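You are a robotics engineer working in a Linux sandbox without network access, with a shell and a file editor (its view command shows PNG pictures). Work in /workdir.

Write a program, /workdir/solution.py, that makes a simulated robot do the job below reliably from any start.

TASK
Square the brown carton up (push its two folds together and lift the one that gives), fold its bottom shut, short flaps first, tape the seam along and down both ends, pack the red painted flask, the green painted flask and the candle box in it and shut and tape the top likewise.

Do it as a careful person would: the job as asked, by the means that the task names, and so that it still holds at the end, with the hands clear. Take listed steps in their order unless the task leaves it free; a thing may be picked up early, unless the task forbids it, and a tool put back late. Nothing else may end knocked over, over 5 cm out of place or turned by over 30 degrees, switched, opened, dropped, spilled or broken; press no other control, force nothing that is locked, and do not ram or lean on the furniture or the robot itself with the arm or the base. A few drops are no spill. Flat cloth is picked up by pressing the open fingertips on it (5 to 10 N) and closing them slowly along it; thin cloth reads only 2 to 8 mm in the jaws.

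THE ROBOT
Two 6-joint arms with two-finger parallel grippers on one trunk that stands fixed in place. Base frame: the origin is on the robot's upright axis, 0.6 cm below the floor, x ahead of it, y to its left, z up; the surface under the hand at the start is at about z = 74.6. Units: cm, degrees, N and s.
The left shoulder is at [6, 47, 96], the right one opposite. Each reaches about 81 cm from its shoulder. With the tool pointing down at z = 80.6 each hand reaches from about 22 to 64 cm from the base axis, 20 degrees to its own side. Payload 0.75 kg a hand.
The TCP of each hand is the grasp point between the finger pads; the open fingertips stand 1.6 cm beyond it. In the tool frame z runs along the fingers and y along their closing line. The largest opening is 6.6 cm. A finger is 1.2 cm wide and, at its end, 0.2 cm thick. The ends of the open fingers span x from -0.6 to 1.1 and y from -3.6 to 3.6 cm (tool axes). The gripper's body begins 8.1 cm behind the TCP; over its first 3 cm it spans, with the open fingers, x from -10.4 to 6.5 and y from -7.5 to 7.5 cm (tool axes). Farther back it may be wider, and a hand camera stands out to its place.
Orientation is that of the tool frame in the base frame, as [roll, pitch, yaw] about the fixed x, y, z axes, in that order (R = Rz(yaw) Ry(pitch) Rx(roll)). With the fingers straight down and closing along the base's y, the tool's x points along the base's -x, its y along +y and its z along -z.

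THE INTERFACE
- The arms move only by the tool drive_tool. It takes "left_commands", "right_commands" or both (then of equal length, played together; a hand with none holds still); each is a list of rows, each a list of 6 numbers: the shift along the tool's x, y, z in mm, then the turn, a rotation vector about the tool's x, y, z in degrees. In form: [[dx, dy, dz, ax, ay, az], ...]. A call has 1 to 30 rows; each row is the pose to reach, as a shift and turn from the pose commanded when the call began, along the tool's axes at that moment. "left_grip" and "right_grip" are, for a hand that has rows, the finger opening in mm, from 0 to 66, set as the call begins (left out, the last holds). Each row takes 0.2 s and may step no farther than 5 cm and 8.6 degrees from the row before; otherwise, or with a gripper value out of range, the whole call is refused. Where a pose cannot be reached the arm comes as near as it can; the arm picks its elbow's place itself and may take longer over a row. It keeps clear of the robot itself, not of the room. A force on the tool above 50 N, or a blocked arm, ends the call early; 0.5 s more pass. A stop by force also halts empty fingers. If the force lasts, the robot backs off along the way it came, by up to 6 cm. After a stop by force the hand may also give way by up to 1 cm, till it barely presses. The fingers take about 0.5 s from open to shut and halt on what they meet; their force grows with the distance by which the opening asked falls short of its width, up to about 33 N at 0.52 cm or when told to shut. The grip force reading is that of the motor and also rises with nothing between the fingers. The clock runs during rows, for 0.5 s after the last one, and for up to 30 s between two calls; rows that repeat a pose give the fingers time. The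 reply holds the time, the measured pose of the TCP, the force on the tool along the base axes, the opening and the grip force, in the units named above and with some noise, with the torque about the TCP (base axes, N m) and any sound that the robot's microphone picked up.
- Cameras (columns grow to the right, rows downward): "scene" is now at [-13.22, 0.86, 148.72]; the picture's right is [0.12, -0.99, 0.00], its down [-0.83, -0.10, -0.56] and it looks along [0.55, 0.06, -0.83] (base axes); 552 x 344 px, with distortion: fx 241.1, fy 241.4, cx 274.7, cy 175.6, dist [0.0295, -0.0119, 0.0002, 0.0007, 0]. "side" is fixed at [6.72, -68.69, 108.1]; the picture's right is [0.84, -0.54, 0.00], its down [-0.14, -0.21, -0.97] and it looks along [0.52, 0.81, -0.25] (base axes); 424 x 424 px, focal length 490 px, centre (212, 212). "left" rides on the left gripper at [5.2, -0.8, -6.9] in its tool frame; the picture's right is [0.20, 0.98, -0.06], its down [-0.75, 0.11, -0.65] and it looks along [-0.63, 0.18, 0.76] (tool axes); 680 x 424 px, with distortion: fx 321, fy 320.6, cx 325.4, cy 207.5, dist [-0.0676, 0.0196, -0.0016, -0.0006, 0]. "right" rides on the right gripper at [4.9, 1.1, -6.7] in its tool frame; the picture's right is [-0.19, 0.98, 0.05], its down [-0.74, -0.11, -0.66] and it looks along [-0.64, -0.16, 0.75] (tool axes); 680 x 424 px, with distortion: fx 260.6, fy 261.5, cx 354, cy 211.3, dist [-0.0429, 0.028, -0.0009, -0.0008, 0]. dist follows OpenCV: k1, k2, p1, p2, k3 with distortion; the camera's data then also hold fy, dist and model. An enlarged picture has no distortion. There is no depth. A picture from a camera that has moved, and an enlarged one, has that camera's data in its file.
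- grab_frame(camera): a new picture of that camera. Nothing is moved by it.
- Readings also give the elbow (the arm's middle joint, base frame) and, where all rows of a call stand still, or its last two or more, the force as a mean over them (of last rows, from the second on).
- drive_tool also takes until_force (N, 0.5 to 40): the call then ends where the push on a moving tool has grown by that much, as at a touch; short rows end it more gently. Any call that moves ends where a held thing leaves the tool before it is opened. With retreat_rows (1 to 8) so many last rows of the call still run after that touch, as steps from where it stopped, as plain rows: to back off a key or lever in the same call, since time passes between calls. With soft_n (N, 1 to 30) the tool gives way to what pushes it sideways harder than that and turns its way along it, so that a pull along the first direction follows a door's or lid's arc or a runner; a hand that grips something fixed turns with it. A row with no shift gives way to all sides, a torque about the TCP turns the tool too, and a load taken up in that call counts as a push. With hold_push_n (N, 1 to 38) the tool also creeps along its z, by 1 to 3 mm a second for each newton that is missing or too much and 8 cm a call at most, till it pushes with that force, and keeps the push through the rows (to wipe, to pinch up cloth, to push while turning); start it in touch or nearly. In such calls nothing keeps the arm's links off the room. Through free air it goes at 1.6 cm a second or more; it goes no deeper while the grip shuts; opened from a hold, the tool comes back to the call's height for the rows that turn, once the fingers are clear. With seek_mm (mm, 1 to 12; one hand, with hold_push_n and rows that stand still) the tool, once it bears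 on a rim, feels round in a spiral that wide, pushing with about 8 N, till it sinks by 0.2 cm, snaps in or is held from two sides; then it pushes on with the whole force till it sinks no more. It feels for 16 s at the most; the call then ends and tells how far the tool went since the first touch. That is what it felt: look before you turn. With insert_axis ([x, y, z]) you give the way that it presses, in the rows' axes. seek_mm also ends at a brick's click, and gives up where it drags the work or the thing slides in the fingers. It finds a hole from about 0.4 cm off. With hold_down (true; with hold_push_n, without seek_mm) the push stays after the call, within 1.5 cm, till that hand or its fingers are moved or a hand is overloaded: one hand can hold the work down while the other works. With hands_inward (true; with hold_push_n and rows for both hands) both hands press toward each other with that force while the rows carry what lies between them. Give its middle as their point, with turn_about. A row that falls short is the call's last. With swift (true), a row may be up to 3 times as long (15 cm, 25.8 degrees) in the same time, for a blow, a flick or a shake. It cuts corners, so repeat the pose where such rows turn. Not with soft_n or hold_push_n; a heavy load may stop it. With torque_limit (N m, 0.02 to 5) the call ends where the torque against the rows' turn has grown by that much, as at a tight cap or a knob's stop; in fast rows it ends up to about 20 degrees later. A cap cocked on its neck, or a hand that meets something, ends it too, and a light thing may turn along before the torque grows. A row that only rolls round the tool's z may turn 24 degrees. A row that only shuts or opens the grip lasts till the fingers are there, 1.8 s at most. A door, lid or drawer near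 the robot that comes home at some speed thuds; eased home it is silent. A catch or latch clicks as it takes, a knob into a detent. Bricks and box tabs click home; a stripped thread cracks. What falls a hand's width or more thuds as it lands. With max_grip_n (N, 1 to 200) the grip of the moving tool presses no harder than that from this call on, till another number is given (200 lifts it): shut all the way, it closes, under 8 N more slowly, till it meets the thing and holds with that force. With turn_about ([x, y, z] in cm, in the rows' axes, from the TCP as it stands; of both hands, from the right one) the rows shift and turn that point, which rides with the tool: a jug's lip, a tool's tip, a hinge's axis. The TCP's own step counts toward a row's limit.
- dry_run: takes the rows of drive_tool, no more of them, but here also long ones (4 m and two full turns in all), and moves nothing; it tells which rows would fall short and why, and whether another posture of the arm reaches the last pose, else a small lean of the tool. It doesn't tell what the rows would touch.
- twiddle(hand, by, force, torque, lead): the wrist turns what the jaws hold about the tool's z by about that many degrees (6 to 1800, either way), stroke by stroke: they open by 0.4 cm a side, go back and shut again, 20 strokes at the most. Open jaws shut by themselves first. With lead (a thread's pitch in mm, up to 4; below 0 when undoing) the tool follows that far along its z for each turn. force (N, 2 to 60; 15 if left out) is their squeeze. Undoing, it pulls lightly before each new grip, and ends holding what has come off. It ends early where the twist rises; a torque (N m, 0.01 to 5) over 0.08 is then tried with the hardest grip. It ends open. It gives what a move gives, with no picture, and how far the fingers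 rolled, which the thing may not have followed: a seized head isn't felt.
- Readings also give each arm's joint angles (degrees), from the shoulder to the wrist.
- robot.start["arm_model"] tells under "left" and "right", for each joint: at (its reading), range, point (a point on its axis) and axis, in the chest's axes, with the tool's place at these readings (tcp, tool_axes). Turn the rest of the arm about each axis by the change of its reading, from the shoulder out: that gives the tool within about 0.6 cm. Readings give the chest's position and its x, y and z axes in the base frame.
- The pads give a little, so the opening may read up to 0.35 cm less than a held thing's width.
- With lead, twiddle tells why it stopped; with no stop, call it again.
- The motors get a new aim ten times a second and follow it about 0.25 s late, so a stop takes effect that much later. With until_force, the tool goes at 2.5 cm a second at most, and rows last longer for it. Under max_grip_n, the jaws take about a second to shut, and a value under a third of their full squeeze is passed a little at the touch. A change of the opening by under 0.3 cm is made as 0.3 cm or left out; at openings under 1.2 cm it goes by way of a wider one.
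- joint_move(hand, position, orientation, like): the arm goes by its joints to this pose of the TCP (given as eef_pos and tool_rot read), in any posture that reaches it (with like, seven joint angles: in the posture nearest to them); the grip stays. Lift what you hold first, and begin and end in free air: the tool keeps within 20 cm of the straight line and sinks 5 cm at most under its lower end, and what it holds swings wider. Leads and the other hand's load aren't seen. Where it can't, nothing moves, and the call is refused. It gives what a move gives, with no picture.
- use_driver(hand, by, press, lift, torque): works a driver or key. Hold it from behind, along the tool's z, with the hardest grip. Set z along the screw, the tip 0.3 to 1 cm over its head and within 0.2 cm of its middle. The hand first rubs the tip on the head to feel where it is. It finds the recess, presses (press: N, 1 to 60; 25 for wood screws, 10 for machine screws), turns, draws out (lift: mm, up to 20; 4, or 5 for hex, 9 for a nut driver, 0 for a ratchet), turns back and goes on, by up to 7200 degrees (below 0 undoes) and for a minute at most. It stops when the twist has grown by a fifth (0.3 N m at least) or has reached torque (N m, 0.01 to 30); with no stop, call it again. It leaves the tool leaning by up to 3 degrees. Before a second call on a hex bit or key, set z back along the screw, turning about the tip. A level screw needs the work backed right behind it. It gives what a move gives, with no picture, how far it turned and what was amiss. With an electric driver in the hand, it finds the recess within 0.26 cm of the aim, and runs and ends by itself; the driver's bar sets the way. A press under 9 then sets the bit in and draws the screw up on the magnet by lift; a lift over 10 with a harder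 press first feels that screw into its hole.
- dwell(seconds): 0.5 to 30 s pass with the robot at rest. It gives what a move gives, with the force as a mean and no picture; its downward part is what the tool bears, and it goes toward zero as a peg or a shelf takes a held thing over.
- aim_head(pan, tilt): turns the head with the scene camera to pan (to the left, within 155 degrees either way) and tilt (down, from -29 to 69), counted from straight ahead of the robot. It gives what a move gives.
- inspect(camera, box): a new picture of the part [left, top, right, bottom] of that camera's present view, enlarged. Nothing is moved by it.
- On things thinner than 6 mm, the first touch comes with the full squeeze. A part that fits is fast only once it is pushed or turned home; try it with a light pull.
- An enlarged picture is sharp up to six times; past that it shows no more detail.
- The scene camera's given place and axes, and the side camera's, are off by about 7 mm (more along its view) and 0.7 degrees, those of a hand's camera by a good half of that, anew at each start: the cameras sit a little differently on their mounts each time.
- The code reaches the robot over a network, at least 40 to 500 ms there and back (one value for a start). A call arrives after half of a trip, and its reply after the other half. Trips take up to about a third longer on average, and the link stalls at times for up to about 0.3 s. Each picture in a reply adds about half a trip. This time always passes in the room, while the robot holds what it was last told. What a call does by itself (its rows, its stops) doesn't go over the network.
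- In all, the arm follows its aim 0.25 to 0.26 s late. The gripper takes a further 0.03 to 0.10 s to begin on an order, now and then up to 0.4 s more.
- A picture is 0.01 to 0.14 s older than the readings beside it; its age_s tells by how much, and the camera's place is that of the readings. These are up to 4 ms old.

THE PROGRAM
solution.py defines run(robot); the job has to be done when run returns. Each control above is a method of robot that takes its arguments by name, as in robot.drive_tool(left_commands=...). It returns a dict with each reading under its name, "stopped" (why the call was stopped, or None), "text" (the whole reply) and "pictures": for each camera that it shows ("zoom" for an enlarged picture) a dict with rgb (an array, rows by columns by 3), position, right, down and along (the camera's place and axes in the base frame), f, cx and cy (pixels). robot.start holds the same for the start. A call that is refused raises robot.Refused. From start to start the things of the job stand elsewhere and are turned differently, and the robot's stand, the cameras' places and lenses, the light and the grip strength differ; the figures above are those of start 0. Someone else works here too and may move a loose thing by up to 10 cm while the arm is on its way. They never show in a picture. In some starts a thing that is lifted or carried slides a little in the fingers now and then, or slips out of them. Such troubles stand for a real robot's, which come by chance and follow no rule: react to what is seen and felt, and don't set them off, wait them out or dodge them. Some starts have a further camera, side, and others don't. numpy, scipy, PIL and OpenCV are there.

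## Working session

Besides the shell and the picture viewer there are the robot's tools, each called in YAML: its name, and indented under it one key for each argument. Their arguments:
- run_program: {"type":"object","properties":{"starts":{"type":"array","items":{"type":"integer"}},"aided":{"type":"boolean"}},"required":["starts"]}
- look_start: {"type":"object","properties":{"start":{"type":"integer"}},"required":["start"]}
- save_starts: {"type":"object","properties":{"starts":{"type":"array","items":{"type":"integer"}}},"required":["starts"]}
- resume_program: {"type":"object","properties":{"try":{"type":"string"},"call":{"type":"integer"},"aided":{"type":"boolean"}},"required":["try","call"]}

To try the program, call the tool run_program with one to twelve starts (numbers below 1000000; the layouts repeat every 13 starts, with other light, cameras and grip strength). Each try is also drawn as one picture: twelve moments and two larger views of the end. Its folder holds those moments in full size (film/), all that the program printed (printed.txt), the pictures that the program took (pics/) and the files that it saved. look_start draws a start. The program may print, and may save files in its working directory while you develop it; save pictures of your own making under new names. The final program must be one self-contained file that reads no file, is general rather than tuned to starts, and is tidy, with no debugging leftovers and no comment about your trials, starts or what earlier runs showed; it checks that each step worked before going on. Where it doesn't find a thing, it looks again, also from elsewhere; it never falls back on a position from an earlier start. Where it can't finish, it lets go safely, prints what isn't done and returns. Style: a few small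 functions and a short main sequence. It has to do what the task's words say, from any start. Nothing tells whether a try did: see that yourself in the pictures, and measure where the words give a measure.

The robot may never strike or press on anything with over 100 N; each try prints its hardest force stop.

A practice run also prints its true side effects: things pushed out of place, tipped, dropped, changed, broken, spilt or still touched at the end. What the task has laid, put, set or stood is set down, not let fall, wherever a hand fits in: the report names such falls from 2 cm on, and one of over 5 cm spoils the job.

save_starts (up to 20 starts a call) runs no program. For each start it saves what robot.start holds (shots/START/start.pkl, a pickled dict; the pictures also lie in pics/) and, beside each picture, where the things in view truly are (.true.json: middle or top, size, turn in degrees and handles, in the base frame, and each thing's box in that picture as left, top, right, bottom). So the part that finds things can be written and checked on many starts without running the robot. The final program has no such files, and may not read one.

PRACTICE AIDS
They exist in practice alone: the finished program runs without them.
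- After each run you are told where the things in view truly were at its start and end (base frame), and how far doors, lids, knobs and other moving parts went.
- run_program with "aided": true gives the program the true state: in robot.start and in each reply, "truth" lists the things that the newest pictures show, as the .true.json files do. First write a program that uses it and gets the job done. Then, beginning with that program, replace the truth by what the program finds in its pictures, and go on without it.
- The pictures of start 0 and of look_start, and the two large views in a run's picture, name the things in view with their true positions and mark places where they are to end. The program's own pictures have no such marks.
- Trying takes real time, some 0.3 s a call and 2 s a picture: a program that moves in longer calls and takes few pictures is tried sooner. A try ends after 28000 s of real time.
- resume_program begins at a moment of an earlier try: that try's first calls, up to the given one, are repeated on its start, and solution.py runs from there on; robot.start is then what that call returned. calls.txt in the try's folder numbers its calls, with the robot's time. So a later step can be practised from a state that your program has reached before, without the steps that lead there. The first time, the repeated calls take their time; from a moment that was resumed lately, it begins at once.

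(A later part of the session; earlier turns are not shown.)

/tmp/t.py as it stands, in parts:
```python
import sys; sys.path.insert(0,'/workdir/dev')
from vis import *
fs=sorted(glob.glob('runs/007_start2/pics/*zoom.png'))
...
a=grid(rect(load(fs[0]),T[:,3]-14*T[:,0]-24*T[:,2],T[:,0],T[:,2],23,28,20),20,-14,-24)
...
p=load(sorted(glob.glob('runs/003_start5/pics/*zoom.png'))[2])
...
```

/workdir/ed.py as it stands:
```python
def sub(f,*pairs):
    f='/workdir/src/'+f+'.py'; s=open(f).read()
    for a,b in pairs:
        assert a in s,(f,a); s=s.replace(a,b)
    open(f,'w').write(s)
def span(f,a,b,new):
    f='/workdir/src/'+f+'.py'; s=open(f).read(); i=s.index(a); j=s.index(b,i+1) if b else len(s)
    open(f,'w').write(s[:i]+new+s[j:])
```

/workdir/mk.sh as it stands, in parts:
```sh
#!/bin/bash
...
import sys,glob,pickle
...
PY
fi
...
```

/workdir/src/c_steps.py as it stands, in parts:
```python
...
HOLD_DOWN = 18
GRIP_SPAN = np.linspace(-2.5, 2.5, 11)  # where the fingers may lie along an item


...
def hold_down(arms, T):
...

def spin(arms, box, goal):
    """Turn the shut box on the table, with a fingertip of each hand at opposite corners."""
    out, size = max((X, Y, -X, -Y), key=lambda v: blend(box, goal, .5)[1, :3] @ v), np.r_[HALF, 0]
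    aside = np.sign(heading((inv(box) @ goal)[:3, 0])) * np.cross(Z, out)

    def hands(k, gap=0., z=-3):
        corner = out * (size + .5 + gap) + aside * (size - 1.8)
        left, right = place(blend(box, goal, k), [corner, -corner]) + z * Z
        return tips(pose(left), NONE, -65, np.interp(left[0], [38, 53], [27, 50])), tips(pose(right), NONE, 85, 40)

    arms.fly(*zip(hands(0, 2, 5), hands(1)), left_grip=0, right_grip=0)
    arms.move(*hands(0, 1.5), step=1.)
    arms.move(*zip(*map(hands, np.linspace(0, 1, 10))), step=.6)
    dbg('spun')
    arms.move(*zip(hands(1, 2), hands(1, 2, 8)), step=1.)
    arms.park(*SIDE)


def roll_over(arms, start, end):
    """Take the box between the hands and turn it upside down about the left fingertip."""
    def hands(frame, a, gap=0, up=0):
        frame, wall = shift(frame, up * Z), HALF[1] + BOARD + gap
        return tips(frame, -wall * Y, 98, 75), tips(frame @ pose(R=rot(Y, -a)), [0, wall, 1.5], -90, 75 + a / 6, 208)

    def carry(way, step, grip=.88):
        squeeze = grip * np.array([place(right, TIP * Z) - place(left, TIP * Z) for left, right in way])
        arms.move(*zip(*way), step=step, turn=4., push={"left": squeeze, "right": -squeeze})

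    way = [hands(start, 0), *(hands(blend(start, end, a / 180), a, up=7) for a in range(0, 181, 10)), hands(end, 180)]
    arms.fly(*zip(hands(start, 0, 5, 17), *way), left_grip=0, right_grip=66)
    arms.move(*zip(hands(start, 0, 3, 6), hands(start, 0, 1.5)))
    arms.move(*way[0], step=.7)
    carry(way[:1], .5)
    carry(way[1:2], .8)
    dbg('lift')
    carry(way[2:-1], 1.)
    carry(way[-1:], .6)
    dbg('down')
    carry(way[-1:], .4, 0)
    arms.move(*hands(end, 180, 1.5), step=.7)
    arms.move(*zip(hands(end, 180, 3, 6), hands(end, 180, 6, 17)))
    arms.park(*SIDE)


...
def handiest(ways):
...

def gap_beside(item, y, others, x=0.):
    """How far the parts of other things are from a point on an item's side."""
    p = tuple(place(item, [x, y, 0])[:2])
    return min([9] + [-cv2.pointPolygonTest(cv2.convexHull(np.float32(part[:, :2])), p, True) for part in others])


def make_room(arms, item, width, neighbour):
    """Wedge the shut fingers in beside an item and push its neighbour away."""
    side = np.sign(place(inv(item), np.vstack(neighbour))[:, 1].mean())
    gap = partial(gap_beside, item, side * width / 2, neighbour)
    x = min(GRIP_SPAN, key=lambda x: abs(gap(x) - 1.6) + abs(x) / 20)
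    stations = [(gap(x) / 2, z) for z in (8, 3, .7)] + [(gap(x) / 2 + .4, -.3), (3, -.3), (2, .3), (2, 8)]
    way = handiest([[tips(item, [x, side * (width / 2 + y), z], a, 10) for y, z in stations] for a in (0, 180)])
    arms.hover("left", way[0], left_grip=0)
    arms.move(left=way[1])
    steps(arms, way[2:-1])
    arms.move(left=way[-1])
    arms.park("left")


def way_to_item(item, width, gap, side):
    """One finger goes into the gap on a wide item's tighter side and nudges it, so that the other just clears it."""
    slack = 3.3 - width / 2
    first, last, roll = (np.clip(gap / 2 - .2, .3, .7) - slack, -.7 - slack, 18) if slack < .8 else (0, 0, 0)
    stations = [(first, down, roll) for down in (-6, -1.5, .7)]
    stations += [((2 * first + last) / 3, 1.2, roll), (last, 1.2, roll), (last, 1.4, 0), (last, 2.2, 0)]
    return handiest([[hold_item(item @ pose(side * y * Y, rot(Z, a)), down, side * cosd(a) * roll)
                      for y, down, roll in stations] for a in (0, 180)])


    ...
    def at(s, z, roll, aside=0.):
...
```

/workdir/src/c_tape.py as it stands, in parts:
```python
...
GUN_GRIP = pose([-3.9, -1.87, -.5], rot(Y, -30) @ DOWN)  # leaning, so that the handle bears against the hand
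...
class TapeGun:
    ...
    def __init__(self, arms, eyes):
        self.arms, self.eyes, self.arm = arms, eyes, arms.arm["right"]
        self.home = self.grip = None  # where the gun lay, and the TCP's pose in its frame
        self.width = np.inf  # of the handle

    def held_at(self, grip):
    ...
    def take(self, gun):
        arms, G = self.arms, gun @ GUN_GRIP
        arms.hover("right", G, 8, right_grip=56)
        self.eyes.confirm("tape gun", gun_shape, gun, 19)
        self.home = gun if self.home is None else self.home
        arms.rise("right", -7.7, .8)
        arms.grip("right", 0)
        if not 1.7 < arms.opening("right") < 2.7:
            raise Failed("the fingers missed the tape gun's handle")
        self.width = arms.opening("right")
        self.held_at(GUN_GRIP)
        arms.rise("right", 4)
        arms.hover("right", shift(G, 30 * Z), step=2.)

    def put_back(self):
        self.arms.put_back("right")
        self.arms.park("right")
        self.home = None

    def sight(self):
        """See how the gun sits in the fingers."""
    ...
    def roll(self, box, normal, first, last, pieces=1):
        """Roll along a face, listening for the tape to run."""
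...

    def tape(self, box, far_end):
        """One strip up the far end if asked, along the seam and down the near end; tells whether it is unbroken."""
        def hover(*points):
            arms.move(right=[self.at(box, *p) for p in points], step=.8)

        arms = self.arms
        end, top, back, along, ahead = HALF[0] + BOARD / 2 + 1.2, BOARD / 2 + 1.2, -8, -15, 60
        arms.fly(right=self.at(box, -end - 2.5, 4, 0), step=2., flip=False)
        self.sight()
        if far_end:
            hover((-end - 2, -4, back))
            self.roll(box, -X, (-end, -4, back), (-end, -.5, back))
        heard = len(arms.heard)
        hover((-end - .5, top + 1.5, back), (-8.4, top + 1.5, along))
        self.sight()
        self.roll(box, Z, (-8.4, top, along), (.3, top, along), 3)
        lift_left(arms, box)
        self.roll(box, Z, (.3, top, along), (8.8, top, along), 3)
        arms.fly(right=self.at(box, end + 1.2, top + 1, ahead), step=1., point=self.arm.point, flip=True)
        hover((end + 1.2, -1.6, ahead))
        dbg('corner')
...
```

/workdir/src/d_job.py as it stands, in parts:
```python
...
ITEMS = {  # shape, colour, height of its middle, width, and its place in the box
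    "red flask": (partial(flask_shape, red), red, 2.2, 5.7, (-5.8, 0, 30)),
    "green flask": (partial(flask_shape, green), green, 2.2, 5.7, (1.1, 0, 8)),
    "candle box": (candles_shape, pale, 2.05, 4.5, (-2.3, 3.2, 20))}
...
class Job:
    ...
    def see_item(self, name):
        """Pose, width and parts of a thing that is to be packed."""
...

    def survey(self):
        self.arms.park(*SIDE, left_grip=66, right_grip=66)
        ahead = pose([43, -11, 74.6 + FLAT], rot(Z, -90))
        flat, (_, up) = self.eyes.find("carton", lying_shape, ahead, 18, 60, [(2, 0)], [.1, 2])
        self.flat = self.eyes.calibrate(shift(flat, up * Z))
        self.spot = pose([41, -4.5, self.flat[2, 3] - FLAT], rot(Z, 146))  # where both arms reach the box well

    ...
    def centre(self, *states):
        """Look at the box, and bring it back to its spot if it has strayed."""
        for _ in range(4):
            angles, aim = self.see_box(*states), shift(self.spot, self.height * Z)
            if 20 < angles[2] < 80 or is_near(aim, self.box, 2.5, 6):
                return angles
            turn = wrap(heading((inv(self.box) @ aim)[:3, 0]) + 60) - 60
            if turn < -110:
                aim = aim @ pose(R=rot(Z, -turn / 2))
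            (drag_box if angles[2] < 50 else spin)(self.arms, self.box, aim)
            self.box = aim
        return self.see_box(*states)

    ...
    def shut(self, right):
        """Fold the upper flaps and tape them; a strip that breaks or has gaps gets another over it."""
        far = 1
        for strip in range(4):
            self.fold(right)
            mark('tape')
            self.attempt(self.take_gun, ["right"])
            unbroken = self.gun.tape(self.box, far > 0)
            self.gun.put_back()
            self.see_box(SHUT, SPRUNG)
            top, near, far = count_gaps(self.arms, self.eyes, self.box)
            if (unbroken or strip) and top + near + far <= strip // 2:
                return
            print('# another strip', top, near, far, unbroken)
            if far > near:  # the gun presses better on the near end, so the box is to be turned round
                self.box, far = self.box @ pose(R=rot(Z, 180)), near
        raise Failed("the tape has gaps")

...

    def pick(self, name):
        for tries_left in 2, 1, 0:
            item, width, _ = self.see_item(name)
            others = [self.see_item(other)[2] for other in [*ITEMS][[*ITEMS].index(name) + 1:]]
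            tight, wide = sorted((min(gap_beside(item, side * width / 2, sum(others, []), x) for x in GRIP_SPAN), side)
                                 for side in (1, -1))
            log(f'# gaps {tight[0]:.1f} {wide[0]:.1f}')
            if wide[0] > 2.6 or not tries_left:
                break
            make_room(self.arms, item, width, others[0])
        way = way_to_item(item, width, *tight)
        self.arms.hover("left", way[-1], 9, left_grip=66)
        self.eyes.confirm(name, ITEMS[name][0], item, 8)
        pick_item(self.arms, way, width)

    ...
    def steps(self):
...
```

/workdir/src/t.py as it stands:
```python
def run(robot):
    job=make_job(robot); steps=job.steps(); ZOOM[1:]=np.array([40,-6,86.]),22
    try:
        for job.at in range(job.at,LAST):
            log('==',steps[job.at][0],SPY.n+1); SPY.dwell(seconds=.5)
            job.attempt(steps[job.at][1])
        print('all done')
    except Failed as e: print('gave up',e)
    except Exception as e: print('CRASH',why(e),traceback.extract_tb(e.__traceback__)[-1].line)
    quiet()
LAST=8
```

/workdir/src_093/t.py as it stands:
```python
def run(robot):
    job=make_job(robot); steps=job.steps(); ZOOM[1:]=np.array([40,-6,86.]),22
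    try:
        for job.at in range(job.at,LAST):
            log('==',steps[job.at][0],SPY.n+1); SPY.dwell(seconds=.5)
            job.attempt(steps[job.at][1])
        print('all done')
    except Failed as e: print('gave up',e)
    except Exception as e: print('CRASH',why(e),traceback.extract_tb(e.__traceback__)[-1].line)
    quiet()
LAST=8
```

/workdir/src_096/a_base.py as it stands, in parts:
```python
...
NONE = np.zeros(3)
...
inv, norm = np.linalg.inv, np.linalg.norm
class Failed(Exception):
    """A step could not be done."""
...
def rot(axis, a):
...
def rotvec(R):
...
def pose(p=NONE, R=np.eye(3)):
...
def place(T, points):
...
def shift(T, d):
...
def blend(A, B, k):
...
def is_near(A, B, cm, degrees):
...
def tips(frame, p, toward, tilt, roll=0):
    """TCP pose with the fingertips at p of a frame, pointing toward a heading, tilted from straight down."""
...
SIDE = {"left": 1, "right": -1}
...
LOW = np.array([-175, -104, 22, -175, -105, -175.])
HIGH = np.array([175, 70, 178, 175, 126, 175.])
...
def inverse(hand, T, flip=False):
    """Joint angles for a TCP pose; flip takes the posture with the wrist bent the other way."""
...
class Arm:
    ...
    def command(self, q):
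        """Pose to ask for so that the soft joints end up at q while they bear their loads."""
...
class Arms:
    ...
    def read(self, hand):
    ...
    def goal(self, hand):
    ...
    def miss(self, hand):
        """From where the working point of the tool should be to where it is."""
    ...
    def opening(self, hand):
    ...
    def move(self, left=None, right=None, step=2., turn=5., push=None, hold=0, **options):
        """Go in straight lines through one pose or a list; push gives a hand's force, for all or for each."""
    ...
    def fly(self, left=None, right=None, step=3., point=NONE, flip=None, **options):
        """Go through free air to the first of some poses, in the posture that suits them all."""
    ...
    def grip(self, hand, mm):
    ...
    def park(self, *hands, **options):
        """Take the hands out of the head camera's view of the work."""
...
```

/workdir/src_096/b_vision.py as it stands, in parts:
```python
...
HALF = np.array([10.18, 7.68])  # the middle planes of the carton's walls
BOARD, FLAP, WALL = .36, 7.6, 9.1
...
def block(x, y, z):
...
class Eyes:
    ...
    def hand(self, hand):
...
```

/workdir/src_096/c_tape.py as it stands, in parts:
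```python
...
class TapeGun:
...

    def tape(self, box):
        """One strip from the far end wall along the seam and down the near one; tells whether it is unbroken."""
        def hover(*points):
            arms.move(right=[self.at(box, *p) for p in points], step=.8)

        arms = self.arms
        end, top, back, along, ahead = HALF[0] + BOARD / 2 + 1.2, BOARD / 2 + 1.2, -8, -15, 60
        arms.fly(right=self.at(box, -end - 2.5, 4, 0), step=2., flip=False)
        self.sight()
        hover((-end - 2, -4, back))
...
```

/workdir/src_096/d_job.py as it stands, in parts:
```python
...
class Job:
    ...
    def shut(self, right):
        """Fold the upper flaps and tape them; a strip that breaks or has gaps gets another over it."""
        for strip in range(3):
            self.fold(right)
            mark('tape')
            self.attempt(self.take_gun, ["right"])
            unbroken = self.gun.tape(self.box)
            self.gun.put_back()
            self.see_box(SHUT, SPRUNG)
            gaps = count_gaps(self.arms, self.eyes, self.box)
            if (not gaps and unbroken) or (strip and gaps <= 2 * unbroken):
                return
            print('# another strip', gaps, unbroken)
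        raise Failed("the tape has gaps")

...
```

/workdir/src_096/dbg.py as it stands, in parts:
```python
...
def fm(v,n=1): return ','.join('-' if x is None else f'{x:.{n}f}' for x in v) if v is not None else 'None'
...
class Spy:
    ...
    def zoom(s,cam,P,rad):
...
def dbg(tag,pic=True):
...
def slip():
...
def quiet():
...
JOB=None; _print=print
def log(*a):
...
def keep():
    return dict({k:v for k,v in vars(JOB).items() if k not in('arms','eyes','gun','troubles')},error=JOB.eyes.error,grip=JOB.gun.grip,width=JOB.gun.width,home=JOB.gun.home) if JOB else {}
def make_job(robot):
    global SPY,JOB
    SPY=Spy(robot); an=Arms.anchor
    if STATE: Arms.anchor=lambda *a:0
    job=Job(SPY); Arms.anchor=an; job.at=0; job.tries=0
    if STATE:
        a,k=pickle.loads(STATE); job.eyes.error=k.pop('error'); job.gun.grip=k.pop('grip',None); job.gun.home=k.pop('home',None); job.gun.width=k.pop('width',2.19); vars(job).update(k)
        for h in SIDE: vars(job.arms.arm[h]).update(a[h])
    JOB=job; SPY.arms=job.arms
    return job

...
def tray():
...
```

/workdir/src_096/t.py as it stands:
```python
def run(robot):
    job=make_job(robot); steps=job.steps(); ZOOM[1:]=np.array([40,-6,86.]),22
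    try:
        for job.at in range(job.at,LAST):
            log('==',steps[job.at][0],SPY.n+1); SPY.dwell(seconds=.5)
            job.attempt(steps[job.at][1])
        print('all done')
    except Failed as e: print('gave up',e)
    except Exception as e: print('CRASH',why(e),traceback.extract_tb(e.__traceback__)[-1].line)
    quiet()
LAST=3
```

View /tmp/a.png

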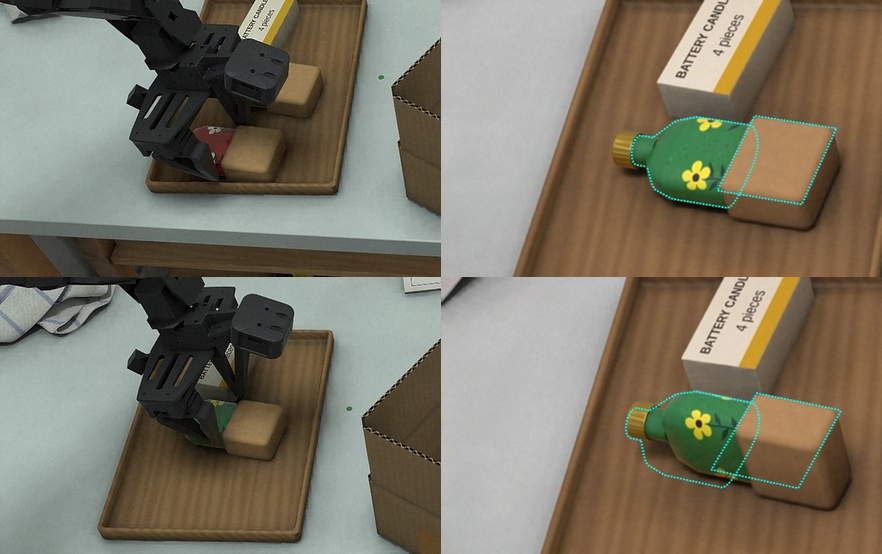

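```bash
cd /workdir && for r in 096_start113 096_start106 094_start20 093_start20; do echo $r; grep "^roll 12\|^roll -12\|^corner\|^# gun" runs/$r/log.txt | sed -E 's/ (C|W|l|r|t|b)[ ]?-?[0-9][-0-9.,]*//g; s/felt [^ ]* //; s/# gun ([^,]*),[^,]*,([^,]*),[^,]*,([^,]*),.*/  sight \1 \2 \3/; s/\[[0-9]*\]//' | cut -c1-100 | head -22 | tr '\n' '|' | sed 's/  */ /g'; echo; done; grep -v "^roll\|^sq\|^# box\|^# conf" runs/100_start106/log.txt | sed -n '/\[718\]/,$p' | cut -c1-100
```

```text
096_start113
 sight -0.2 -0.4 6.9|roll -12,-0,-8 0 miss 0.8,-0.1,-0.0 F 4.6 slip 0.3,0.7,0.4 5 g2.32 rip rip| sight -0.2 0.1 1.5| sight -0.2 0.9 -0.7|corner slip -0.3,0.3,0.7 0 g2.2 |roll 12,-5,60 0 miss -0.0,0.0,0.5 F -6.1 144.0 90 slip -0.3,0.3,0.7 -0 g2.2 rip rip|
096_start106
 sight -0.0 0.1 8.4|roll -12,-0,-8 0 miss 1.4,-0.1,0.1 F 4.0 slip 0.1,0.0,-0.3 4 g2.28 | sight -0.2 0.2 1.1|roll -12,-0,-8 0 miss 2.1,-0.2,0.2 F 3.9 slip 0.1,0.3,-0.4 6 g2.35 | sight -0.2 0.2 2.2|roll -12,-0,-8 1.3 miss 1.7,-0.1,0.2 F 4.0 slip -0.1,0.0,-0.4 4 g2.3 | sight -0.1 0.2 1.4|roll -12,-0,-8 -1.3 miss 1.8,-0.1,0.5 F 3.8 slip -0.1,0.1,-0.3 5 g2.33 | sight -0.2 0.2 1.5| sight -0.1 0.1 7.9|roll -12,-0,-8 0 miss 1.5,-0.3,0.1 F 3.8 slip 0.1,0.2,-0.3 4 g2.28 | sight -0.3 0.2 1.5|roll -12,-0,-8 0 miss 2.0,-0.2,0.1 F 4.1 slip -0.1,0.2,-0.4 6 g2.35 rip| sight -0.1 0.1 2.2| sight -0.0 -0.5 0.9|corner 144.0 90 slip 0.2,-0.2,-0.5 1 g2.23 |roll 12,-5,60 0 miss 0.4,-0.1,0.6 F -6.4 144.0 90 slip 0.2,-0.4,-0.3 1 g2.26 rip rip, rip|
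094_start20
 sight -0.5 -0.2 6.5|roll -12,-0,-8 0 miss 0.1,-0.1,0.1 F 5.7 145.0 90 slip 0.2,0.3,0.3 2 g2.24 rip rip, rip| sight -0.1 0.1 2.0| sight -0.0 0.4 0.2|corner 145.0 90 slip -0.1,0.1,0.3 0 g2.21 |roll 12,-5,60 0 miss -0.1,0.2,0.4 F -5.1 145.0 90 slip -0.1,0.0,0.4 -0 g2.21 rip rip| sight -0.4 -0.3 0.0|roll -12,-0,-8 0 miss 0.9,-0.1,-0.1 F 4.6 slip 0.1,0.4,0.3 3 g2.27 rip rip, rip| sight -0.1 0.1 3.3| sight -0.2 0.9 -0.6|corner slip -0.4,-0.1,0.5 -2 g2.19 |roll 12,-5,60 0 miss -0.7,-0.0,0.9 F -4.8 slip -0.3,-0.4,0.7 -5 g2.27 rip rip, rip|
093_start20
roll -12,-0,-8 0 miss 0.1,-0.1,0.1 F 5.7 slip 0.2,0.4,0.3 2 g2.27 rip rip|corner 145.0 90 slip 0.3,0.1,-0.1 1 g2.21 |roll 12,-5,60 0 miss -0.0,0.1,0.7 F -5.6 slip 0.4,-0.0,-0.1 -0 g2.24 rip rip|roll -12,-0,-8 0 miss 0.1,-0.1,0.2 F 5.4 slip 0.3,0.6,0.4 5 g2.32 rip rip, rip|corner slip 0.1,0.1,-0.0 0 g2.21 |roll -12,-0,-8 0 miss 0.3,-0.0,-0.0 F 5.4 -35.0 90 slip 0.2,0.7,0.3 7 g2.35 rip snap, rip snap, ri|
```

```bash
cd /workdir && cat > src/t3.py <<'EOF'
def run(robot):
    job=make_job(robot); a=job.arms; g=job.gun; arm=g.arm; end=HALF[0]+BOARD/2+1.2
    for dx,dz,yaw in (0,0,0),(0,-2,0),(0,-3,0),(-2,-2,0),(2,-2,0),(0,-2,6),(0,-2,-6),(0,5.5,0):
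        box=shift(job.box,[dx,0,dz])@pose(R=rot(Z,yaw)); rows=[]; L=range(60,86,3); lee=[]
        for lean in L:
            T=g.at(box,end+2,-5.1,lean); q=inverse('right',T,True); s=inv(arm.sent)@arm.command(q); lee.append(min((q-LOW).min(),(HIGH-q).min()))
            rows.append([*map(float,10*s[:3,3]),*map(float,rotvec(s[:3,:3]))])
        t=robot.dry_run(right_commands=rows)['text']
        _print(dx,dz,yaw,fm(lee[::2],0),fm(q,0),t[:170].replace('\n',' '))
    quiet()
EOF
./mk.sh src/t3.py 100_start106 652
```

```text
(no output)
```

resume_program:
  try: "100_start106"
  call: 652
  aided: true

```text
start 106: the program ran to its end; ended at 1331 s after 12 calls; force stops 0; side effects: tape gun is still touched; picture: runs/101_start106/film.png
truly, at the start (base frame, cm): brown carton middle [45.2, -2.2, 75.1], turned -90.0 degrees; red painted flask middle [49.3, 22.9, 77.1], turned 73.0 degrees; brown carton inside top [41.2, -2.1, 82.8], turned -90.0 degrees; green painted flask middle [41.1, 27.8, 77.1], turned -84.0 degrees; candle box middle [57.5, 23.0, 77.0], turned -122.0 degrees; brown carton back bottom flap middle [36.7, -17.1, 76.0], turned to 0.0 degrees (shut 90.0, open 0.0); brown carton front bottom flap middle [36.8, -2.1, 75.1], turned to 0.0 degrees (shut 90.0, open 0.0); brown carton left bottom flap middle [37.2, 0.4, 75.8], turned to 0.0 degrees (shut 90.0, open 0.0); brown carton back wall middle [45.1, -17.1, 76.0], turned to 178.0 degrees (shut 90.0, open 0.0); brown carton left wall middle [45.2, 0.4, 75.8], turned to 2.0 degrees (shut 90.0, open 0.0); brown carton back top flap middle [53.5, -17.2, 76.0], turned to 0.0 degrees (shut 90.0, open 0.0); brown carton left top flap middle [53.2, 0.3, 75.8], turned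 to 0.0 degrees (shut 90.0, open 0.0); brown carton front top flap middle [53.6, -2.2, 75.1], turned to 0.0 degrees (shut 90.0, open 0.0); order tray middle [49.0, 24.3, 75.8], turned -99.0 degrees; red tape gun middle [47.0, -41.7, 77.8], turned -9.0 degrees
truly, at the end (base frame, cm): brown carton middle [37.0, -8.9, 79.7], turned 145.0 degrees; red painted flask middle [45.9, -5.6, 77.2], turned 65.0 degrees; brown carton inside top [41.4, -2.6, 75.7], turned 145.0 degrees; green painted flask middle [40.5, -1.7, 77.1], turned 58.0 degrees; candle box middle [43.3, -3.2, 80.2], turned 51.0 degrees; red tape gun middle [23.0, 10.8, 94.3], turned -35.0 degrees; brown carton right wall middle [32.9, 3.5, 79.7], turned to 87.7 degrees (shut 90.0, open 0.0); brown carton right top flap middle [36.1, 1.4, 83.8], turned to 90.0 degrees (shut 90.0, open 0.0); brown carton back top flap middle [43.2, 0.9, 84.2], turned to 90.3 degrees (shut 90.0, open 0.0); brown carton front top flap middle [39.2, -5.8, 84.2], turned to 90.3 degrees (shut 90.0, open 0.0); brown carton back wall middle [45.4, 4.0, 79.7], turned to 92.3 degrees (shut 90.0, open 0.0); brown carton back bottom flap middle [43.2, 0.9, 75.1], turned to 90.0 degrees (shut 90.0, open 0.0); brown carton front bottom flap middle [39.2, -5.8, 75.1], turned to 90.0 degrees (shut 90.0, open 0.0); brown carton left top flap middle [46.3, -6.3, 83.8], turned to 90.0 degrees (shut 90.0, open 0.0); order tray middle [49.3, 24.4, 75.8], turned -99.0 degrees; brown carton left bottom flap middle [46.3, -6.3, 75.5], turned to 89.7 degrees (shut 90.0, open 0.0)
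truly, parts that move: brown carton back bottom flap turns from 90 (shut) to 0 (open) degrees: 0 at the start, -1.8 to 90.3 on the way, 90 at the end; brown carton front bottom flap turns from 90 (shut) to 0 (open) degrees: 0 at the start, -1 to 90.5 on the way, 90 at the end; brown carton left bottom flap turns from 90 (shut) to 0 (open) degrees: 0 at the start, 0 to 95.3 on the way, 89.7 at the end; brown carton back wall turns from 90 (shut) to 0 (open) degrees: 178 at the start, 45 to 178 on the way, 92.3 at the end; brown carton left wall turns from 90 (shut) to 0 (open) degrees: 2 at the start, 2 to 135 on the way, 87.7 at the end; brown carton back top flap turns from 90 (shut) to 0 (open) degrees: 0 at the start, -0.6 to 90.5 on the way, 90.3 at the end; brown carton left top flap turns from 90 (shut) to 0 (open) degrees: 0 at the start, 0 to 95.5 on the way, 90 at the end; brown carton front top flap turns from 90 (shut) to 0 (open) degrees: 0 at the start, -99.2 to 90.3 on the way, 90.3 at the end
0 0 0 17,12,6,-1,-8 99,78,33,91,-83,26 right hand would fall short: row 5, 6, 7 (row 5: the arm would meet the robot's body; short by 0.6 cm and 2.0 degrees; another posture of the arm reaches the last pose)
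0 -2 0 15,9,3,-4,-12 99,82,29,91,-83,25 right hand would fall short: row 3, 4, 5, 6, 7 (row 3: the arm would meet the robot's body; short by 0.4 cm and 1.0 degrees; another posture of the arm reaches the last p
0 -3 0 14,8,2,-5,-14 99,84,26,91,-83,25 right hand would fall short: row 3, 4, 5, 6, 7 (row 3: the arm would meet the robot's body; short by 1.2 cm and 4.0 degrees; another posture of the arm reaches the last p
-2 -2 0 15,9,2,-5,-14 101,84,24,92,-85,23 right hand would fall short: row 3, 4, 5, 6 (row 3: the arm would meet the robot's body; short by 0.4 cm and 1.0 degrees; another posture of the arm reaches the last pose
2 -2 0 15,10,4,-3,-11 97,81,32,90,-81,27 right hand would fall short: row 3, 4, 5, 6, 7 (row 3: the arm would meet the robot's body; short by 0.4 cm and 1.0 degrees; another posture of the arm reaches the last p
0 -2 6 23,18,13,7,2 101,68,58,87,-80,41 right hand would fall short: row 3, 4, 5, 6, 7, 8, 9 (row 3: the arm would meet the robot's body; short by 0.5 cm and 1.0 degrees; no clear posture reaches the last pose 
0 -2 -6 3,-8,-13,-16,-19 97,89,13,93,-87,17 every row is in reach
0 5.5 0 22,17,12,6,0 99,70,39,91,-83,23 every row is in reach
```

```bash
cd /workdir && cat > src/t3.py <<'EOF'
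def run(robot):
    job=make_job(robot); a=job.arms; g=job.gun; box=job.box; R=box[:3,:3]; end=HALF[0]+BOARD/2+1.2
    g.sight()
    for side,n in (2.5,5.1),(2.5,5.6),(4,5.6):
        a.move(right=g.at(box,-end-2,-4,-8),step=.8); a.move(right=g.at(box,-end,-4,-8),step=.6)
        for z,f in (-4,[3,side*.8,0]),(-4,[n,side,0]),(-.5,[n,side,0]):
            F=R@f; a.move(a.goal('left'),g.at(box,-end,z,-8),push={'right':F,'left':-.6*F-18*Z},step=.4)
            SPY.grab_frame(camera='scene')
            _print(f,z,fm(R.T@a.miss('right')),slip(),SPY.snd); SPY.snd=''
        a.move(a.goal('left'),[g.at(box,-end,-.5,-8),g.at(box,-end-1.5,-.5,-8)],push={'left':-18*Z},step=.7); old=g.grip; g.sight(); _print(' swivel',fm(rotvec((inv(g.grip)@old)[:3,:3])),a.opening('right'))
    quiet()
EOF
./mk.sh src/t3.py 096_start106 222
```

```text
(no output)
```

resume_program:
  try: "096_start106"
  call: 222
  aided: true

```text
start 106: the program ran to its end; ended at 494 s after 35 calls; force stops 0; side effects: carton back bottom is still touched; carton front bottom is still touched; tape gun is still touched; picture: runs/102_start106/film.png
truly, at the start (base frame, cm): brown carton middle [45.2, -2.2, 75.1], turned -90.0 degrees; red painted flask middle [49.3, 22.9, 77.1], turned 73.0 degrees; brown carton inside top [41.2, -2.1, 82.8], turned -90.0 degrees; green painted flask middle [41.1, 27.8, 77.1], turned -84.0 degrees; candle box middle [57.5, 23.0, 77.0], turned -122.0 degrees; brown carton back bottom flap middle [36.7, -17.1, 76.0], turned to 0.0 degrees (shut 90.0, open 0.0); brown carton front bottom flap middle [36.8, -2.1, 75.1], turned to 0.0 degrees (shut 90.0, open 0.0); brown carton left bottom flap middle [37.2, 0.4, 75.8], turned to 0.0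 degrees (shut 90.0, open 0.0); brown carton back wall middle [45.1, -17.1, 76.0], turned to 178.0 degrees (shut 90.0, open 0.0); brown carton left wall middle [45.2, 0.4, 75.8], turned to 2.0 degrees (shut 90.0, open 0.0); brown carton back top flap middle [53.5, -17.2, 76.0], turned to 0.0 degrees (shut 90.0, open 0.0); brown carton left top flap middle [53.2, 0.3, 75.8], turned to 0.0 degrees (shut 90.0, open 0.0); brown carton front top flap middle [53.6, -2.2, 75.1], turned to 0.0 degrees (shut 90.0, open 0.0); order tray middle [49.0, 24.3, 75.8], turned -99.0 degrees; red tape gun middle [47.0, -41.7, 77.8], turned -9.0 degrees
truly, at the end (base frame, cm): brown carton middle [45.4, 1.6, 87.1], turned 144.0 degrees; red painted flask middle [49.3, 22.9, 77.1], turned 73.0 degrees; brown carton inside top [40.9, -4.7, 91.0], turned 144.0 degrees; green painted flask middle [41.1, 27.8, 77.1], turned -84.0 degrees; candle box middle [57.5, 23.0, 77.0], turned -122.0 degrees; brown carton right bottom flap middle [35.4, -0.9, 91.2], turned to 90.0 degrees (shut 90.0, open 0.0); brown carton right wall middle [32.4, 1.4, 87.1], turned to 87.7 degrees (shut 90.0, open 0.0); red tape gun middle [57.3, -15.8, 105.1], turned 107.0 degrees; brown carton back bottom flap middle [38.2, -7.5, 91.6], turned to 90.3 degrees (shut 90.0, open 0.0); brown carton front bottom flap middle [43.1, -1.5, 91.6], turned to 90.3 degrees (shut 90.0, open 0.0); brown carton back wall middle [36.0, -10.6, 87.1], turned to 92.3 degrees (shut 90.0, open 0.0); brown carton left bottom flap middle [45.9, -8.1, 91.2], turned to 90.0 degrees (shut 90.0, open 0.0); brown carton right top flap middle [32.4, 1.5, 79.1], turned to 0.0 degrees (shut 90.0, open 0.0); brown carton back top flap middle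 [36.0, -10.5, 78.7], turned to 0.6 degrees (shut 90.0, open 0.0); brown carton left wall middle [48.9, -10.4, 87.1], turned to 87.7 degrees (shut 90.0, open 0.0); brown carton left top flap middle [48.9, -10.4, 79.1], turned to -0.0 degrees (shut 90.0, open 0.0)
truly, parts that move: brown carton back bottom flap turns from 90 (shut) to 0 (open) degrees: 0 at the start, 0 to 90.3 on the way, 90.3 at the end; brown carton front bottom flap turns from 90 (shut) to 0 (open) degrees: 0 at the start, 0 to 90.3 on the way, 90.3 at the end; brown carton left bottom flap turns from 90 (shut) to 0 (open) degrees: 0 at the start, 0 to 90 on the way, 90 at the end; brown carton back wall turns from 90 (shut) to 0 (open) degrees: 178 at the start, 92.2 to 178 on the way, 92.3 at the end; brown carton left wall turns from 90 (shut) to 0 (open) degrees: 2 at the start, 2 to 87.8 on the way, 87.7 at the end; brown carton back top flap turns from 90 (shut) to 0 (open) degrees: 0 at the start, 0 to 1.6 on the way, 0.6 at the end; brown carton left top flap turns from 90 (shut) to 0 (open) degrees: 0 at the start, 0 to 0 on the way, -0 at the end; brown carton front top flap turns from 90 (shut) to 0 (open) degrees: 0 at the start, 0 to 0 on the way, 0 at the end
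[3, 2.0, 0] -4 0.0,0.1,-0.1 slip 0.1,-0.2,-0.4 -1 g2.18  rip
[5.1, 2.5, 0] -4 0.9,0.5,-0.2 slip 0.1,-0.1,-0.5 2 g2.23 
[5.1, 2.5, 0] -0.5 1.2,0.4,-0.2 slip 0.0,-0.0,-0.4 3 g2.26 
 swivel -0.1,1.3,-0.0 2.21
[3, 2.0, 0] -4 0.4,0.3,-0.3 slip 0.0,-0.2,-0.4 0 g2.21 
[5.6, 2.5, 0] -4 1.1,0.4,-0.2 slip 0.1,-0.1,-0.3 3 g2.28 
[5.6, 2.5, 0] -0.5 1.5,0.3,0.0 slip 0.1,0.0,-0.5 4 g2.28 
 swivel -0.1,1.5,-0.0 2.21
[3, 3.2, 0] -4 0.6,0.2,-0.2 slip 0.1,-0.1,-0.3 1 g2.21 
[5.6, 4, 0] -4 1.2,0.6,-0.3 slip -0.1,-0.1,-0.4 3 g2.28 
[5.6, 4, 0] -0.5 1.5,0.6,-0.3 slip -0.0,-0.1,-0.4 4 g2.28 
 swivel -0.1,1.8,-0.0 2.23
```

```bash
cd /workdir && cat > src/t3.py <<'EOF'
def run(robot):
    job=make_job(robot); a=job.arms; g=job.gun; box=job.box; R=box[:3,:3]; end=HALF[0]+BOARD/2+1.2
    hold_down(a, tips(box, [3, -3.5, BOARD / 2], 165, 14))
    for side,n,up in (3,5.1,0),(3,5.1,1.5),(0,5.1,0):
        a.move(right=g.at(box,end+1.5,-1.6,63),step=.8); a.move(right=g.at(box,end,-1.6,63),step=.6)
        for z,f in (-1.6,[-2.5,side*.8,0]),(-1.6,[-n,side,up]),(-5.1,[-n,side,up]):
            F=R@f; a.move(a.goal('left'),g.at(box,end,z,63),push={'right':F,'left':-.6*F-18*Z},step=.4)
            SPY.grab_frame(camera='scene')
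            _print(f,z,fm(R.T@a.miss('right')),slip(),SPY.snd); SPY.snd=''
        a.move(a.goal('left'),[g.at(box,end,-5.1,63),g.at(box,end+1.5,-5.1,63)],push={'left':-18*Z},step=.7);  SPY.grab_frame(camera='scene'); _print(' off',slip())
    quiet()
EOF
./mk.sh src/t3.py 100_start106 326
```

```text
(no output)
```

resume_program:
  try: "100_start106"
  call: 326
  aided: true

```text
start 106: the program ran to its end; ended at 726 s after 36 calls; force stops 0; side effects: carton back bottom is still touched; tape gun is still touched; picture: runs/103_start106/film.png
truly, at the start (base frame, cm): brown carton middle [45.2, -2.2, 75.1], turned -90.0 degrees; red painted flask middle [49.3, 22.9, 77.1], turned 73.0 degrees; brown carton inside top [41.2, -2.1, 82.8], turned -90.0 degrees; green painted flask middle [41.1, 27.8, 77.1], turned -84.0 degrees; candle box middle [57.5, 23.0, 77.0], turned -122.0 degrees; brown carton back bottom flap middle [36.7, -17.1, 76.0], turned to 0.0 degrees (shut 90.0, open 0.0); brown carton front bottom flap middle [36.8, -2.1, 75.1], turned to 0.0 degrees (shut 90.0, open 0.0); brown carton left bottom flap middle [37.2, 0.4, 75.8], turned to 0.0 degrees (shut 90.0, open 0.0); brown carton back wall middle [45.1, -17.1, 76.0], turned to 178.0 degrees (shut 90.0, open 0.0); brown carton left wall middle [45.2, 0.4, 75.8], turned to 2.0 degrees (shut 90.0, open 0.0); brown carton back top flap middle [53.5, -17.2, 76.0], turned to 0.0 degrees (shut 90.0, open 0.0); brown carton left top flap middle [53.2, 0.3, 75.8], turned to 0.0 degrees (shut 90.0, open 0.0); brown carton front top flap middle [53.6, -2.2, 75.1], turned to 0.0 degrees (shut 90.0, open 0.0); order tray middle [49.0, 24.3, 75.8], turned -99.0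 degrees; red tape gun middle [47.0, -41.7, 77.8], turned -9.0 degrees
truly, at the end (base frame, cm): brown carton middle [36.1, -10.1, 87.1], turned -32.0 degrees; red painted flask middle [49.3, 22.9, 77.1], turned 73.0 degrees; brown carton inside top [40.2, -3.6, 91.0], turned -32.0 degrees; green painted flask middle [41.1, 27.8, 77.1], turned -84.0 degrees; candle box middle [57.5, 23.0, 77.0], turned -122.0 degrees; brown carton back bottom flap middle [42.7, -0.6, 91.6], turned to 90.3 degrees (shut 90.0, open 0.0); brown carton left bottom flap middle [35.0, -0.4, 91.2], turned to 90.0 degrees (shut 90.0, open 0.0); red tape gun middle [20.9, 8.6, 97.0], turned -33.0 degrees; brown carton back wall middle [44.8, 2.6, 87.1], turned to 92.3 degrees (shut 90.0, open 0.0); brown carton front bottom flap middle [38.1, -6.8, 91.6], turned to 90.2 degrees (shut 90.0, open 0.0); brown carton left wall middle [31.8, 1.7, 87.1], turned to 87.7 degrees (shut 90.0, open 0.0); brown carton right bottom flap middle [45.9, -7.0, 91.2], turned to 90.0 degrees (shut 90.0, open 0.0); brown carton right wall middle [49.0, -9.2, 87.1], turned to 87.7 degrees (shut 90.0, open 0.0); brown carton back top flap middle [44.8, 2.6, 78.7], turned to 0.6 degrees (shut 90.0, open 0.0); brown carton left top flap middle [31.8, 1.7, 79.1], turned to 0.0 degrees (shut 90.0, open 0.0); brown carton front top flap middle [36.1, -10.0, 78.7], turned to 0.3 degrees (shut 90.0, open 0.0)
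truly, parts that move: brown carton back bottom flap turns from 90 (shut) to 0 (open) degrees: 0 at the start, -1.8 to 90.3 on the way, 90.3 at the end; brown carton front bottom flap turns from 90 (shut) to 0 (open) degrees: 0 at the start, -1 to 90.5 on the way, 90.2 at the end; brown carton left bottom flap turns from 90 (shut) to 0 (open) degrees: 0 at the start, 0 to 95.3 on the way, 90 at the end; brown carton back wall turns from 90 (shut) to 0 (open) degrees: 178 at the start, 45 to 178 on the way, 92.3 at the end; brown carton left wall turns from 90 (shut) to 0 (open) degrees: 2 at the start, 2 to 135 on the way, 87.7 at the end; brown carton back top flap turns from 90 (shut) to 0 (open) degrees: 0 at the start, 0 to 4.9 on the way, 0.6 at the end; brown carton left top flap turns from 90 (shut) to 0 (open) degrees: 0 at the start, 0 to 0 on the way, 0 at the end; brown carton front top flap turns from 90 (shut) to 0 (open) degrees: 0 at the start, -3.2 to 1.5 on the way, 0.3 at the end
[-2.5, 2.4000000000000004, 0] -1.6 -0.1,0.1,-0.0 slip 0.0,-0.4,-0.3 -3 g2.21 
[-5.1, 3, 0] -1.6 -1.1,0.3,0.2 slip 0.1,-0.7,-0.0 -7 g2.33 
[-5.1, 3, 0] -5.1 -1.3,0.6,0.6 slip 0.1,-0.8,-0.0 -9 g2.38 
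 off slip 0.1,-0.8,-0.0 -9 g2.38
[-2.5, 2.4000000000000004, 0] -1.6 -1.3,0.1,0.2 slip 0.2,-0.8,-0.0 -9 g2.38 
[-5.1, 3, 1.5] -1.6 -1.6,0.4,0.5 slip 0.2,-0.8,-0.1 -10 g2.42 
[-5.1, 3, 1.5] -5.1 -1.8,0.5,1.1 slip 0.2,-1.0,-0.0 -11 g2.45 
 off slip 0.3,-1.1,-0.0 -12 g2.45
[-2.5, 0.0, 0] -1.6 -1.4,-0.1,0.1 slip 0.3,-0.9,-0.1 -11 g2.45 
[-5.1, 0, 0] -1.6 -1.8,0.0,0.3 slip 0.3,-1.0,-0.0 -11 g2.45 
[-5.1, 0, 0] -5.1 -1.8,-0.0,0.8 slip 0.3,-0.9,-0.1 -11 g2.45 
 off slip 0.3,-1.0,-0.0 -12 g2.45
```

```bash
cd /workdir && for d in runs/094* runs/100*; do grep -B1 "# first grip" $d/log.txt | grep -o "miss.*" | cut -c6- | tr '\n' ' '; done; echo; cat > /tmp/e1.py <<'EOF'
exec(open('/workdir/ed.py').read())
sub('c_tape',
('''    def tape(self, box, far_end):
        """One strip up the far end if asked, along the seam and down the near end; tells whether it is unbroken."""''',
'''    def tape(self, box):
        """One strip up the far end, along the seam and down the near end; tells whether it is unbroken."""'''),
('''        if far_end:
            hover((-end - 2, -4, back))
            self.roll(box, -X, (-end, -4, back), (-end, -.5, back))
''','''        hover((-end - 2, -4, back))
        self.roll(box, -X, (-end, -4, back), (-end, -.5, back))
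'''),
('''        self.home = self.grip = None  # where the gun lay, and the TCP's pose in its frame
        self.width = np.inf  # of the handle
''','''        self.home, self.taken = pose(), False  # where the gun belongs, and whether it has yet to go back
        self.grip = GUN_GRIP  # the TCP's pose in the gun's frame
        self.width = np.inf  # of the handle
'''),
('''        self.home = gun if self.home is None else self.home
''','''        if not self.taken and not is_near(self.home, gun, 3, 20):
            self.home = gun
        self.taken = True
'''),
('''        self.home = None
''','''        self.taken = False
'''))
span('c_steps','def spin(','def roll_over(','''def spin(arms, box, goal):
    """Turn the shut box on the table, held between a fingertip of each hand."""
    out = max((X, Y, -X, -Y), key=lambda v: blend(box, goal, .5)[1, :3] @ v)

    def hands(frame, gap=0., z=-3):
        left, right = place(frame, np.outer([1, -1], out * np.r_[HALF + .7 + gap, 0])) + z * Z
        return tips(pose(left), NONE, -70, np.interp(left[0], [38, 53], [27, 50])), tips(pose(right), NONE, 90, 35)

    way = [blend(box, goal, k) for k in np.linspace(0, 1, 10)]
    squeeze = np.array([7 * frame[:3, :3] @ out for frame in way])
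    arms.fly(*zip(hands(box, 2, 5), hands(goal)), left_grip=0, right_grip=0)
    arms.move(*zip(hands(box, 1.5), hands(box)), step=1.)
    arms.move(*zip(*map(hands, way)), push={"left": -squeeze, "right": squeeze}, step=.6)
    dbg('spun')
    arms.move(*zip(hands(goal), hands(goal, 2), hands(goal, 2, 8)), step=.8)
    arms.park(*SIDE)


''')
span('c_steps','def gap_beside(','def way_to_item(','''def gap_beside(item, y, others):
    """How far the parts of other things keep from the stretch of an item's side where a finger goes."""
    hulls = [cv2.convexHull(np.float32(part[:, :2])) for part in others]
    side = place(item, block(np.linspace(-2.5, 2.5, 11), [y], [0]))
    return min([9] + [-cv2.pointPolygonTest(hull, tuple(p[:2]), True) for hull in hulls for p in side])


def draw_aside(arms, flask, by):
    """Take a flask by its neck, where there is always room for the fingers, and draw it sideways."""
    stations = (0, 8), (0, -.6), (by, -.6), (by, 8)
    way = handiest([[tips(flask, [5, y, z], a, 10) for y, z in stations] for a in (0, 180)])
    arms.hover("left", way[0], left_grip=42)
    arms.move(left=way[1], step=.8)
    arms.grip("left", 0)
    arms.move(left=way[2], step=.4)
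    log('# neck', arms.opening("left"), by);tray()
    arms.grip("left", 42)
    arms.move(left=way[3])
    arms.park("left")


''')
sub('c_steps',('''GRIP_SPAN = np.linspace(-2.5, 2.5, 11)  # where the fingers may lie along an item
''',''),
('''    steps(arms, way[2:-1])
    arms.grip("left", 0)
    log('# first''','''    steps(arms, way[2:-1])
    if arms.miss("left")[2] > .8:
        raise Failed("a finger has landed on something")
    arms.grip("left", 0)
    log('# first'''))
span('d_job','    def pick(self','        way = way_to_item','''    def pick(self, name):
        item, width, tight, wide = self.see_gaps(name)
        if wide[0] < 2.6:
            other = self.see_item("green flask")[0]
            draw_aside(self.arms, other, -2.2 * np.sign(place(inv(other), item[:3, 3])[1]))
            item, width, tight, wide = self.see_gaps(name)
        spare = min(2.7 - tight[0], wide[0] - 2.7)
        if spare > .9:
            draw_aside(self.arms, item, spare * wide[1])
            item, width, tight, wide = self.see_gaps(name)
''')
sub('d_job',('''    def survey(self):''','''    def see_gaps(self, name):
        """Pose and width of an item, and (gap to the later items, side) for its tighter and its wider side."""
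        item, width, _ = self.see_item(name)
        others = [part for other in [*ITEMS][[*ITEMS].index(name) + 1:] for part in self.see_item(other)[2]]
        log('# gaps', fm(sorted(gap_beside(item, side * width / 2, others) for side in (1, -1))))
        return item, width, *sorted((gap_beside(item, side * width / 2, others), side) for side in (1, -1))

    def survey(self):'''),
('''        far = 1
''',''),('self.gun.tape(self.box, far > 0)','self.gun.tape(self.box)'),
('''self.box, far = self.box @ pose(R=rot(Z, 180)), near''','''self.box = self.box @ pose(R=rot(Z, 180))'''))
sub('dbg',("home=JOB.gun.home)","home=JOB.gun.home,taken=JOB.gun.taken)"),("job.gun.home=k.pop('home',None);","h=k.pop('home',None); job.gun.home=pose() if h is None else h; job.gun.taken=k.pop('taken',h is not None);"))
EOF
python3 /tmp/e1.py && ./mk.sh src/t.py && python3 tidy.py /tmp/tidy_try.py
```

```text
-0.1,0.1,-0.1 0.0,0.1,-0.1 -0.1,0.0,-0.2 0.1,0.2,-0.2 -0.1,0.1,-0.3 -0.4,-0.1,-0.3 -0.1,0.0,-0.2 -0.1,0.1,-0.2 -0.2,-0.0,-0.3 -0.0,0.1,-0.0 -0.0,0.0,-0.0 -0.2,-0.1,-0.2 -0.0,0.2,-0.1 -0.1,0.1,-0.2 -0.1,0.0,-0.2 -0.1,0.0,-0.1 -0.2,0.1,-0.2 -0.3,-0.1,-0.2 0.1,0.2,-0.2 -0.1,-0.2,-0.2 0.1,0.2,-0.2 0.1,0.1,0.0 0.7,-0.1,1.3 
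undefined set() unused {'_', 'g', 'run', '__init__'} lines 1411 long [511, 614, 800, 950, 951, 1020]
```

```bash
cd /workdir && cat > /tmp/e1.py <<'EOF'
exec(open('/workdir/ed.py').read())
sub('c_steps',('arms.miss("left")[2] > .8','arms.miss("left")[2] > .6'),
('key=lambda v: blend(box, goal, .5)[1, :3] @ v)','key=lambda v: [-.4, 1, 0] @ blend(box, goal, .5)[:3, :3] @ v)'),
('"""Turn the shut box on the table, held','"""Slide and turn the folded box on the table, held'))
sub('d_job',('if 20 < angles[2] < 80 or is_near(aim','if is_near(aim'),('angles[2] < 50 else spin','angles[2] < 20 else spin'),
('if far > near:  #','if far > near and top < 3:  #'))
EOF
python3 /tmp/e1.py && cat > src/t3.py <<'EOF'
def run(robot):
    global SPY
    SPY=Spy(robot); s=robot.start
    _print(s['stopped'])
    for k in s:
        if k.endswith(('eef_pos','ft_force','joint angles','wrist_torque')): _print(k,s[k])
    SPY.zoom('side',[42,-10,78],24); SPY.zoom('scene',[42,-10,76],24); SPY.grab_frame(camera='left'); SPY.grab_frame(camera='right'); SPY.aim_head(pan=150,tilt=-20)
EOF
./mk.sh src/t3.py
```

```text
(no output)
```

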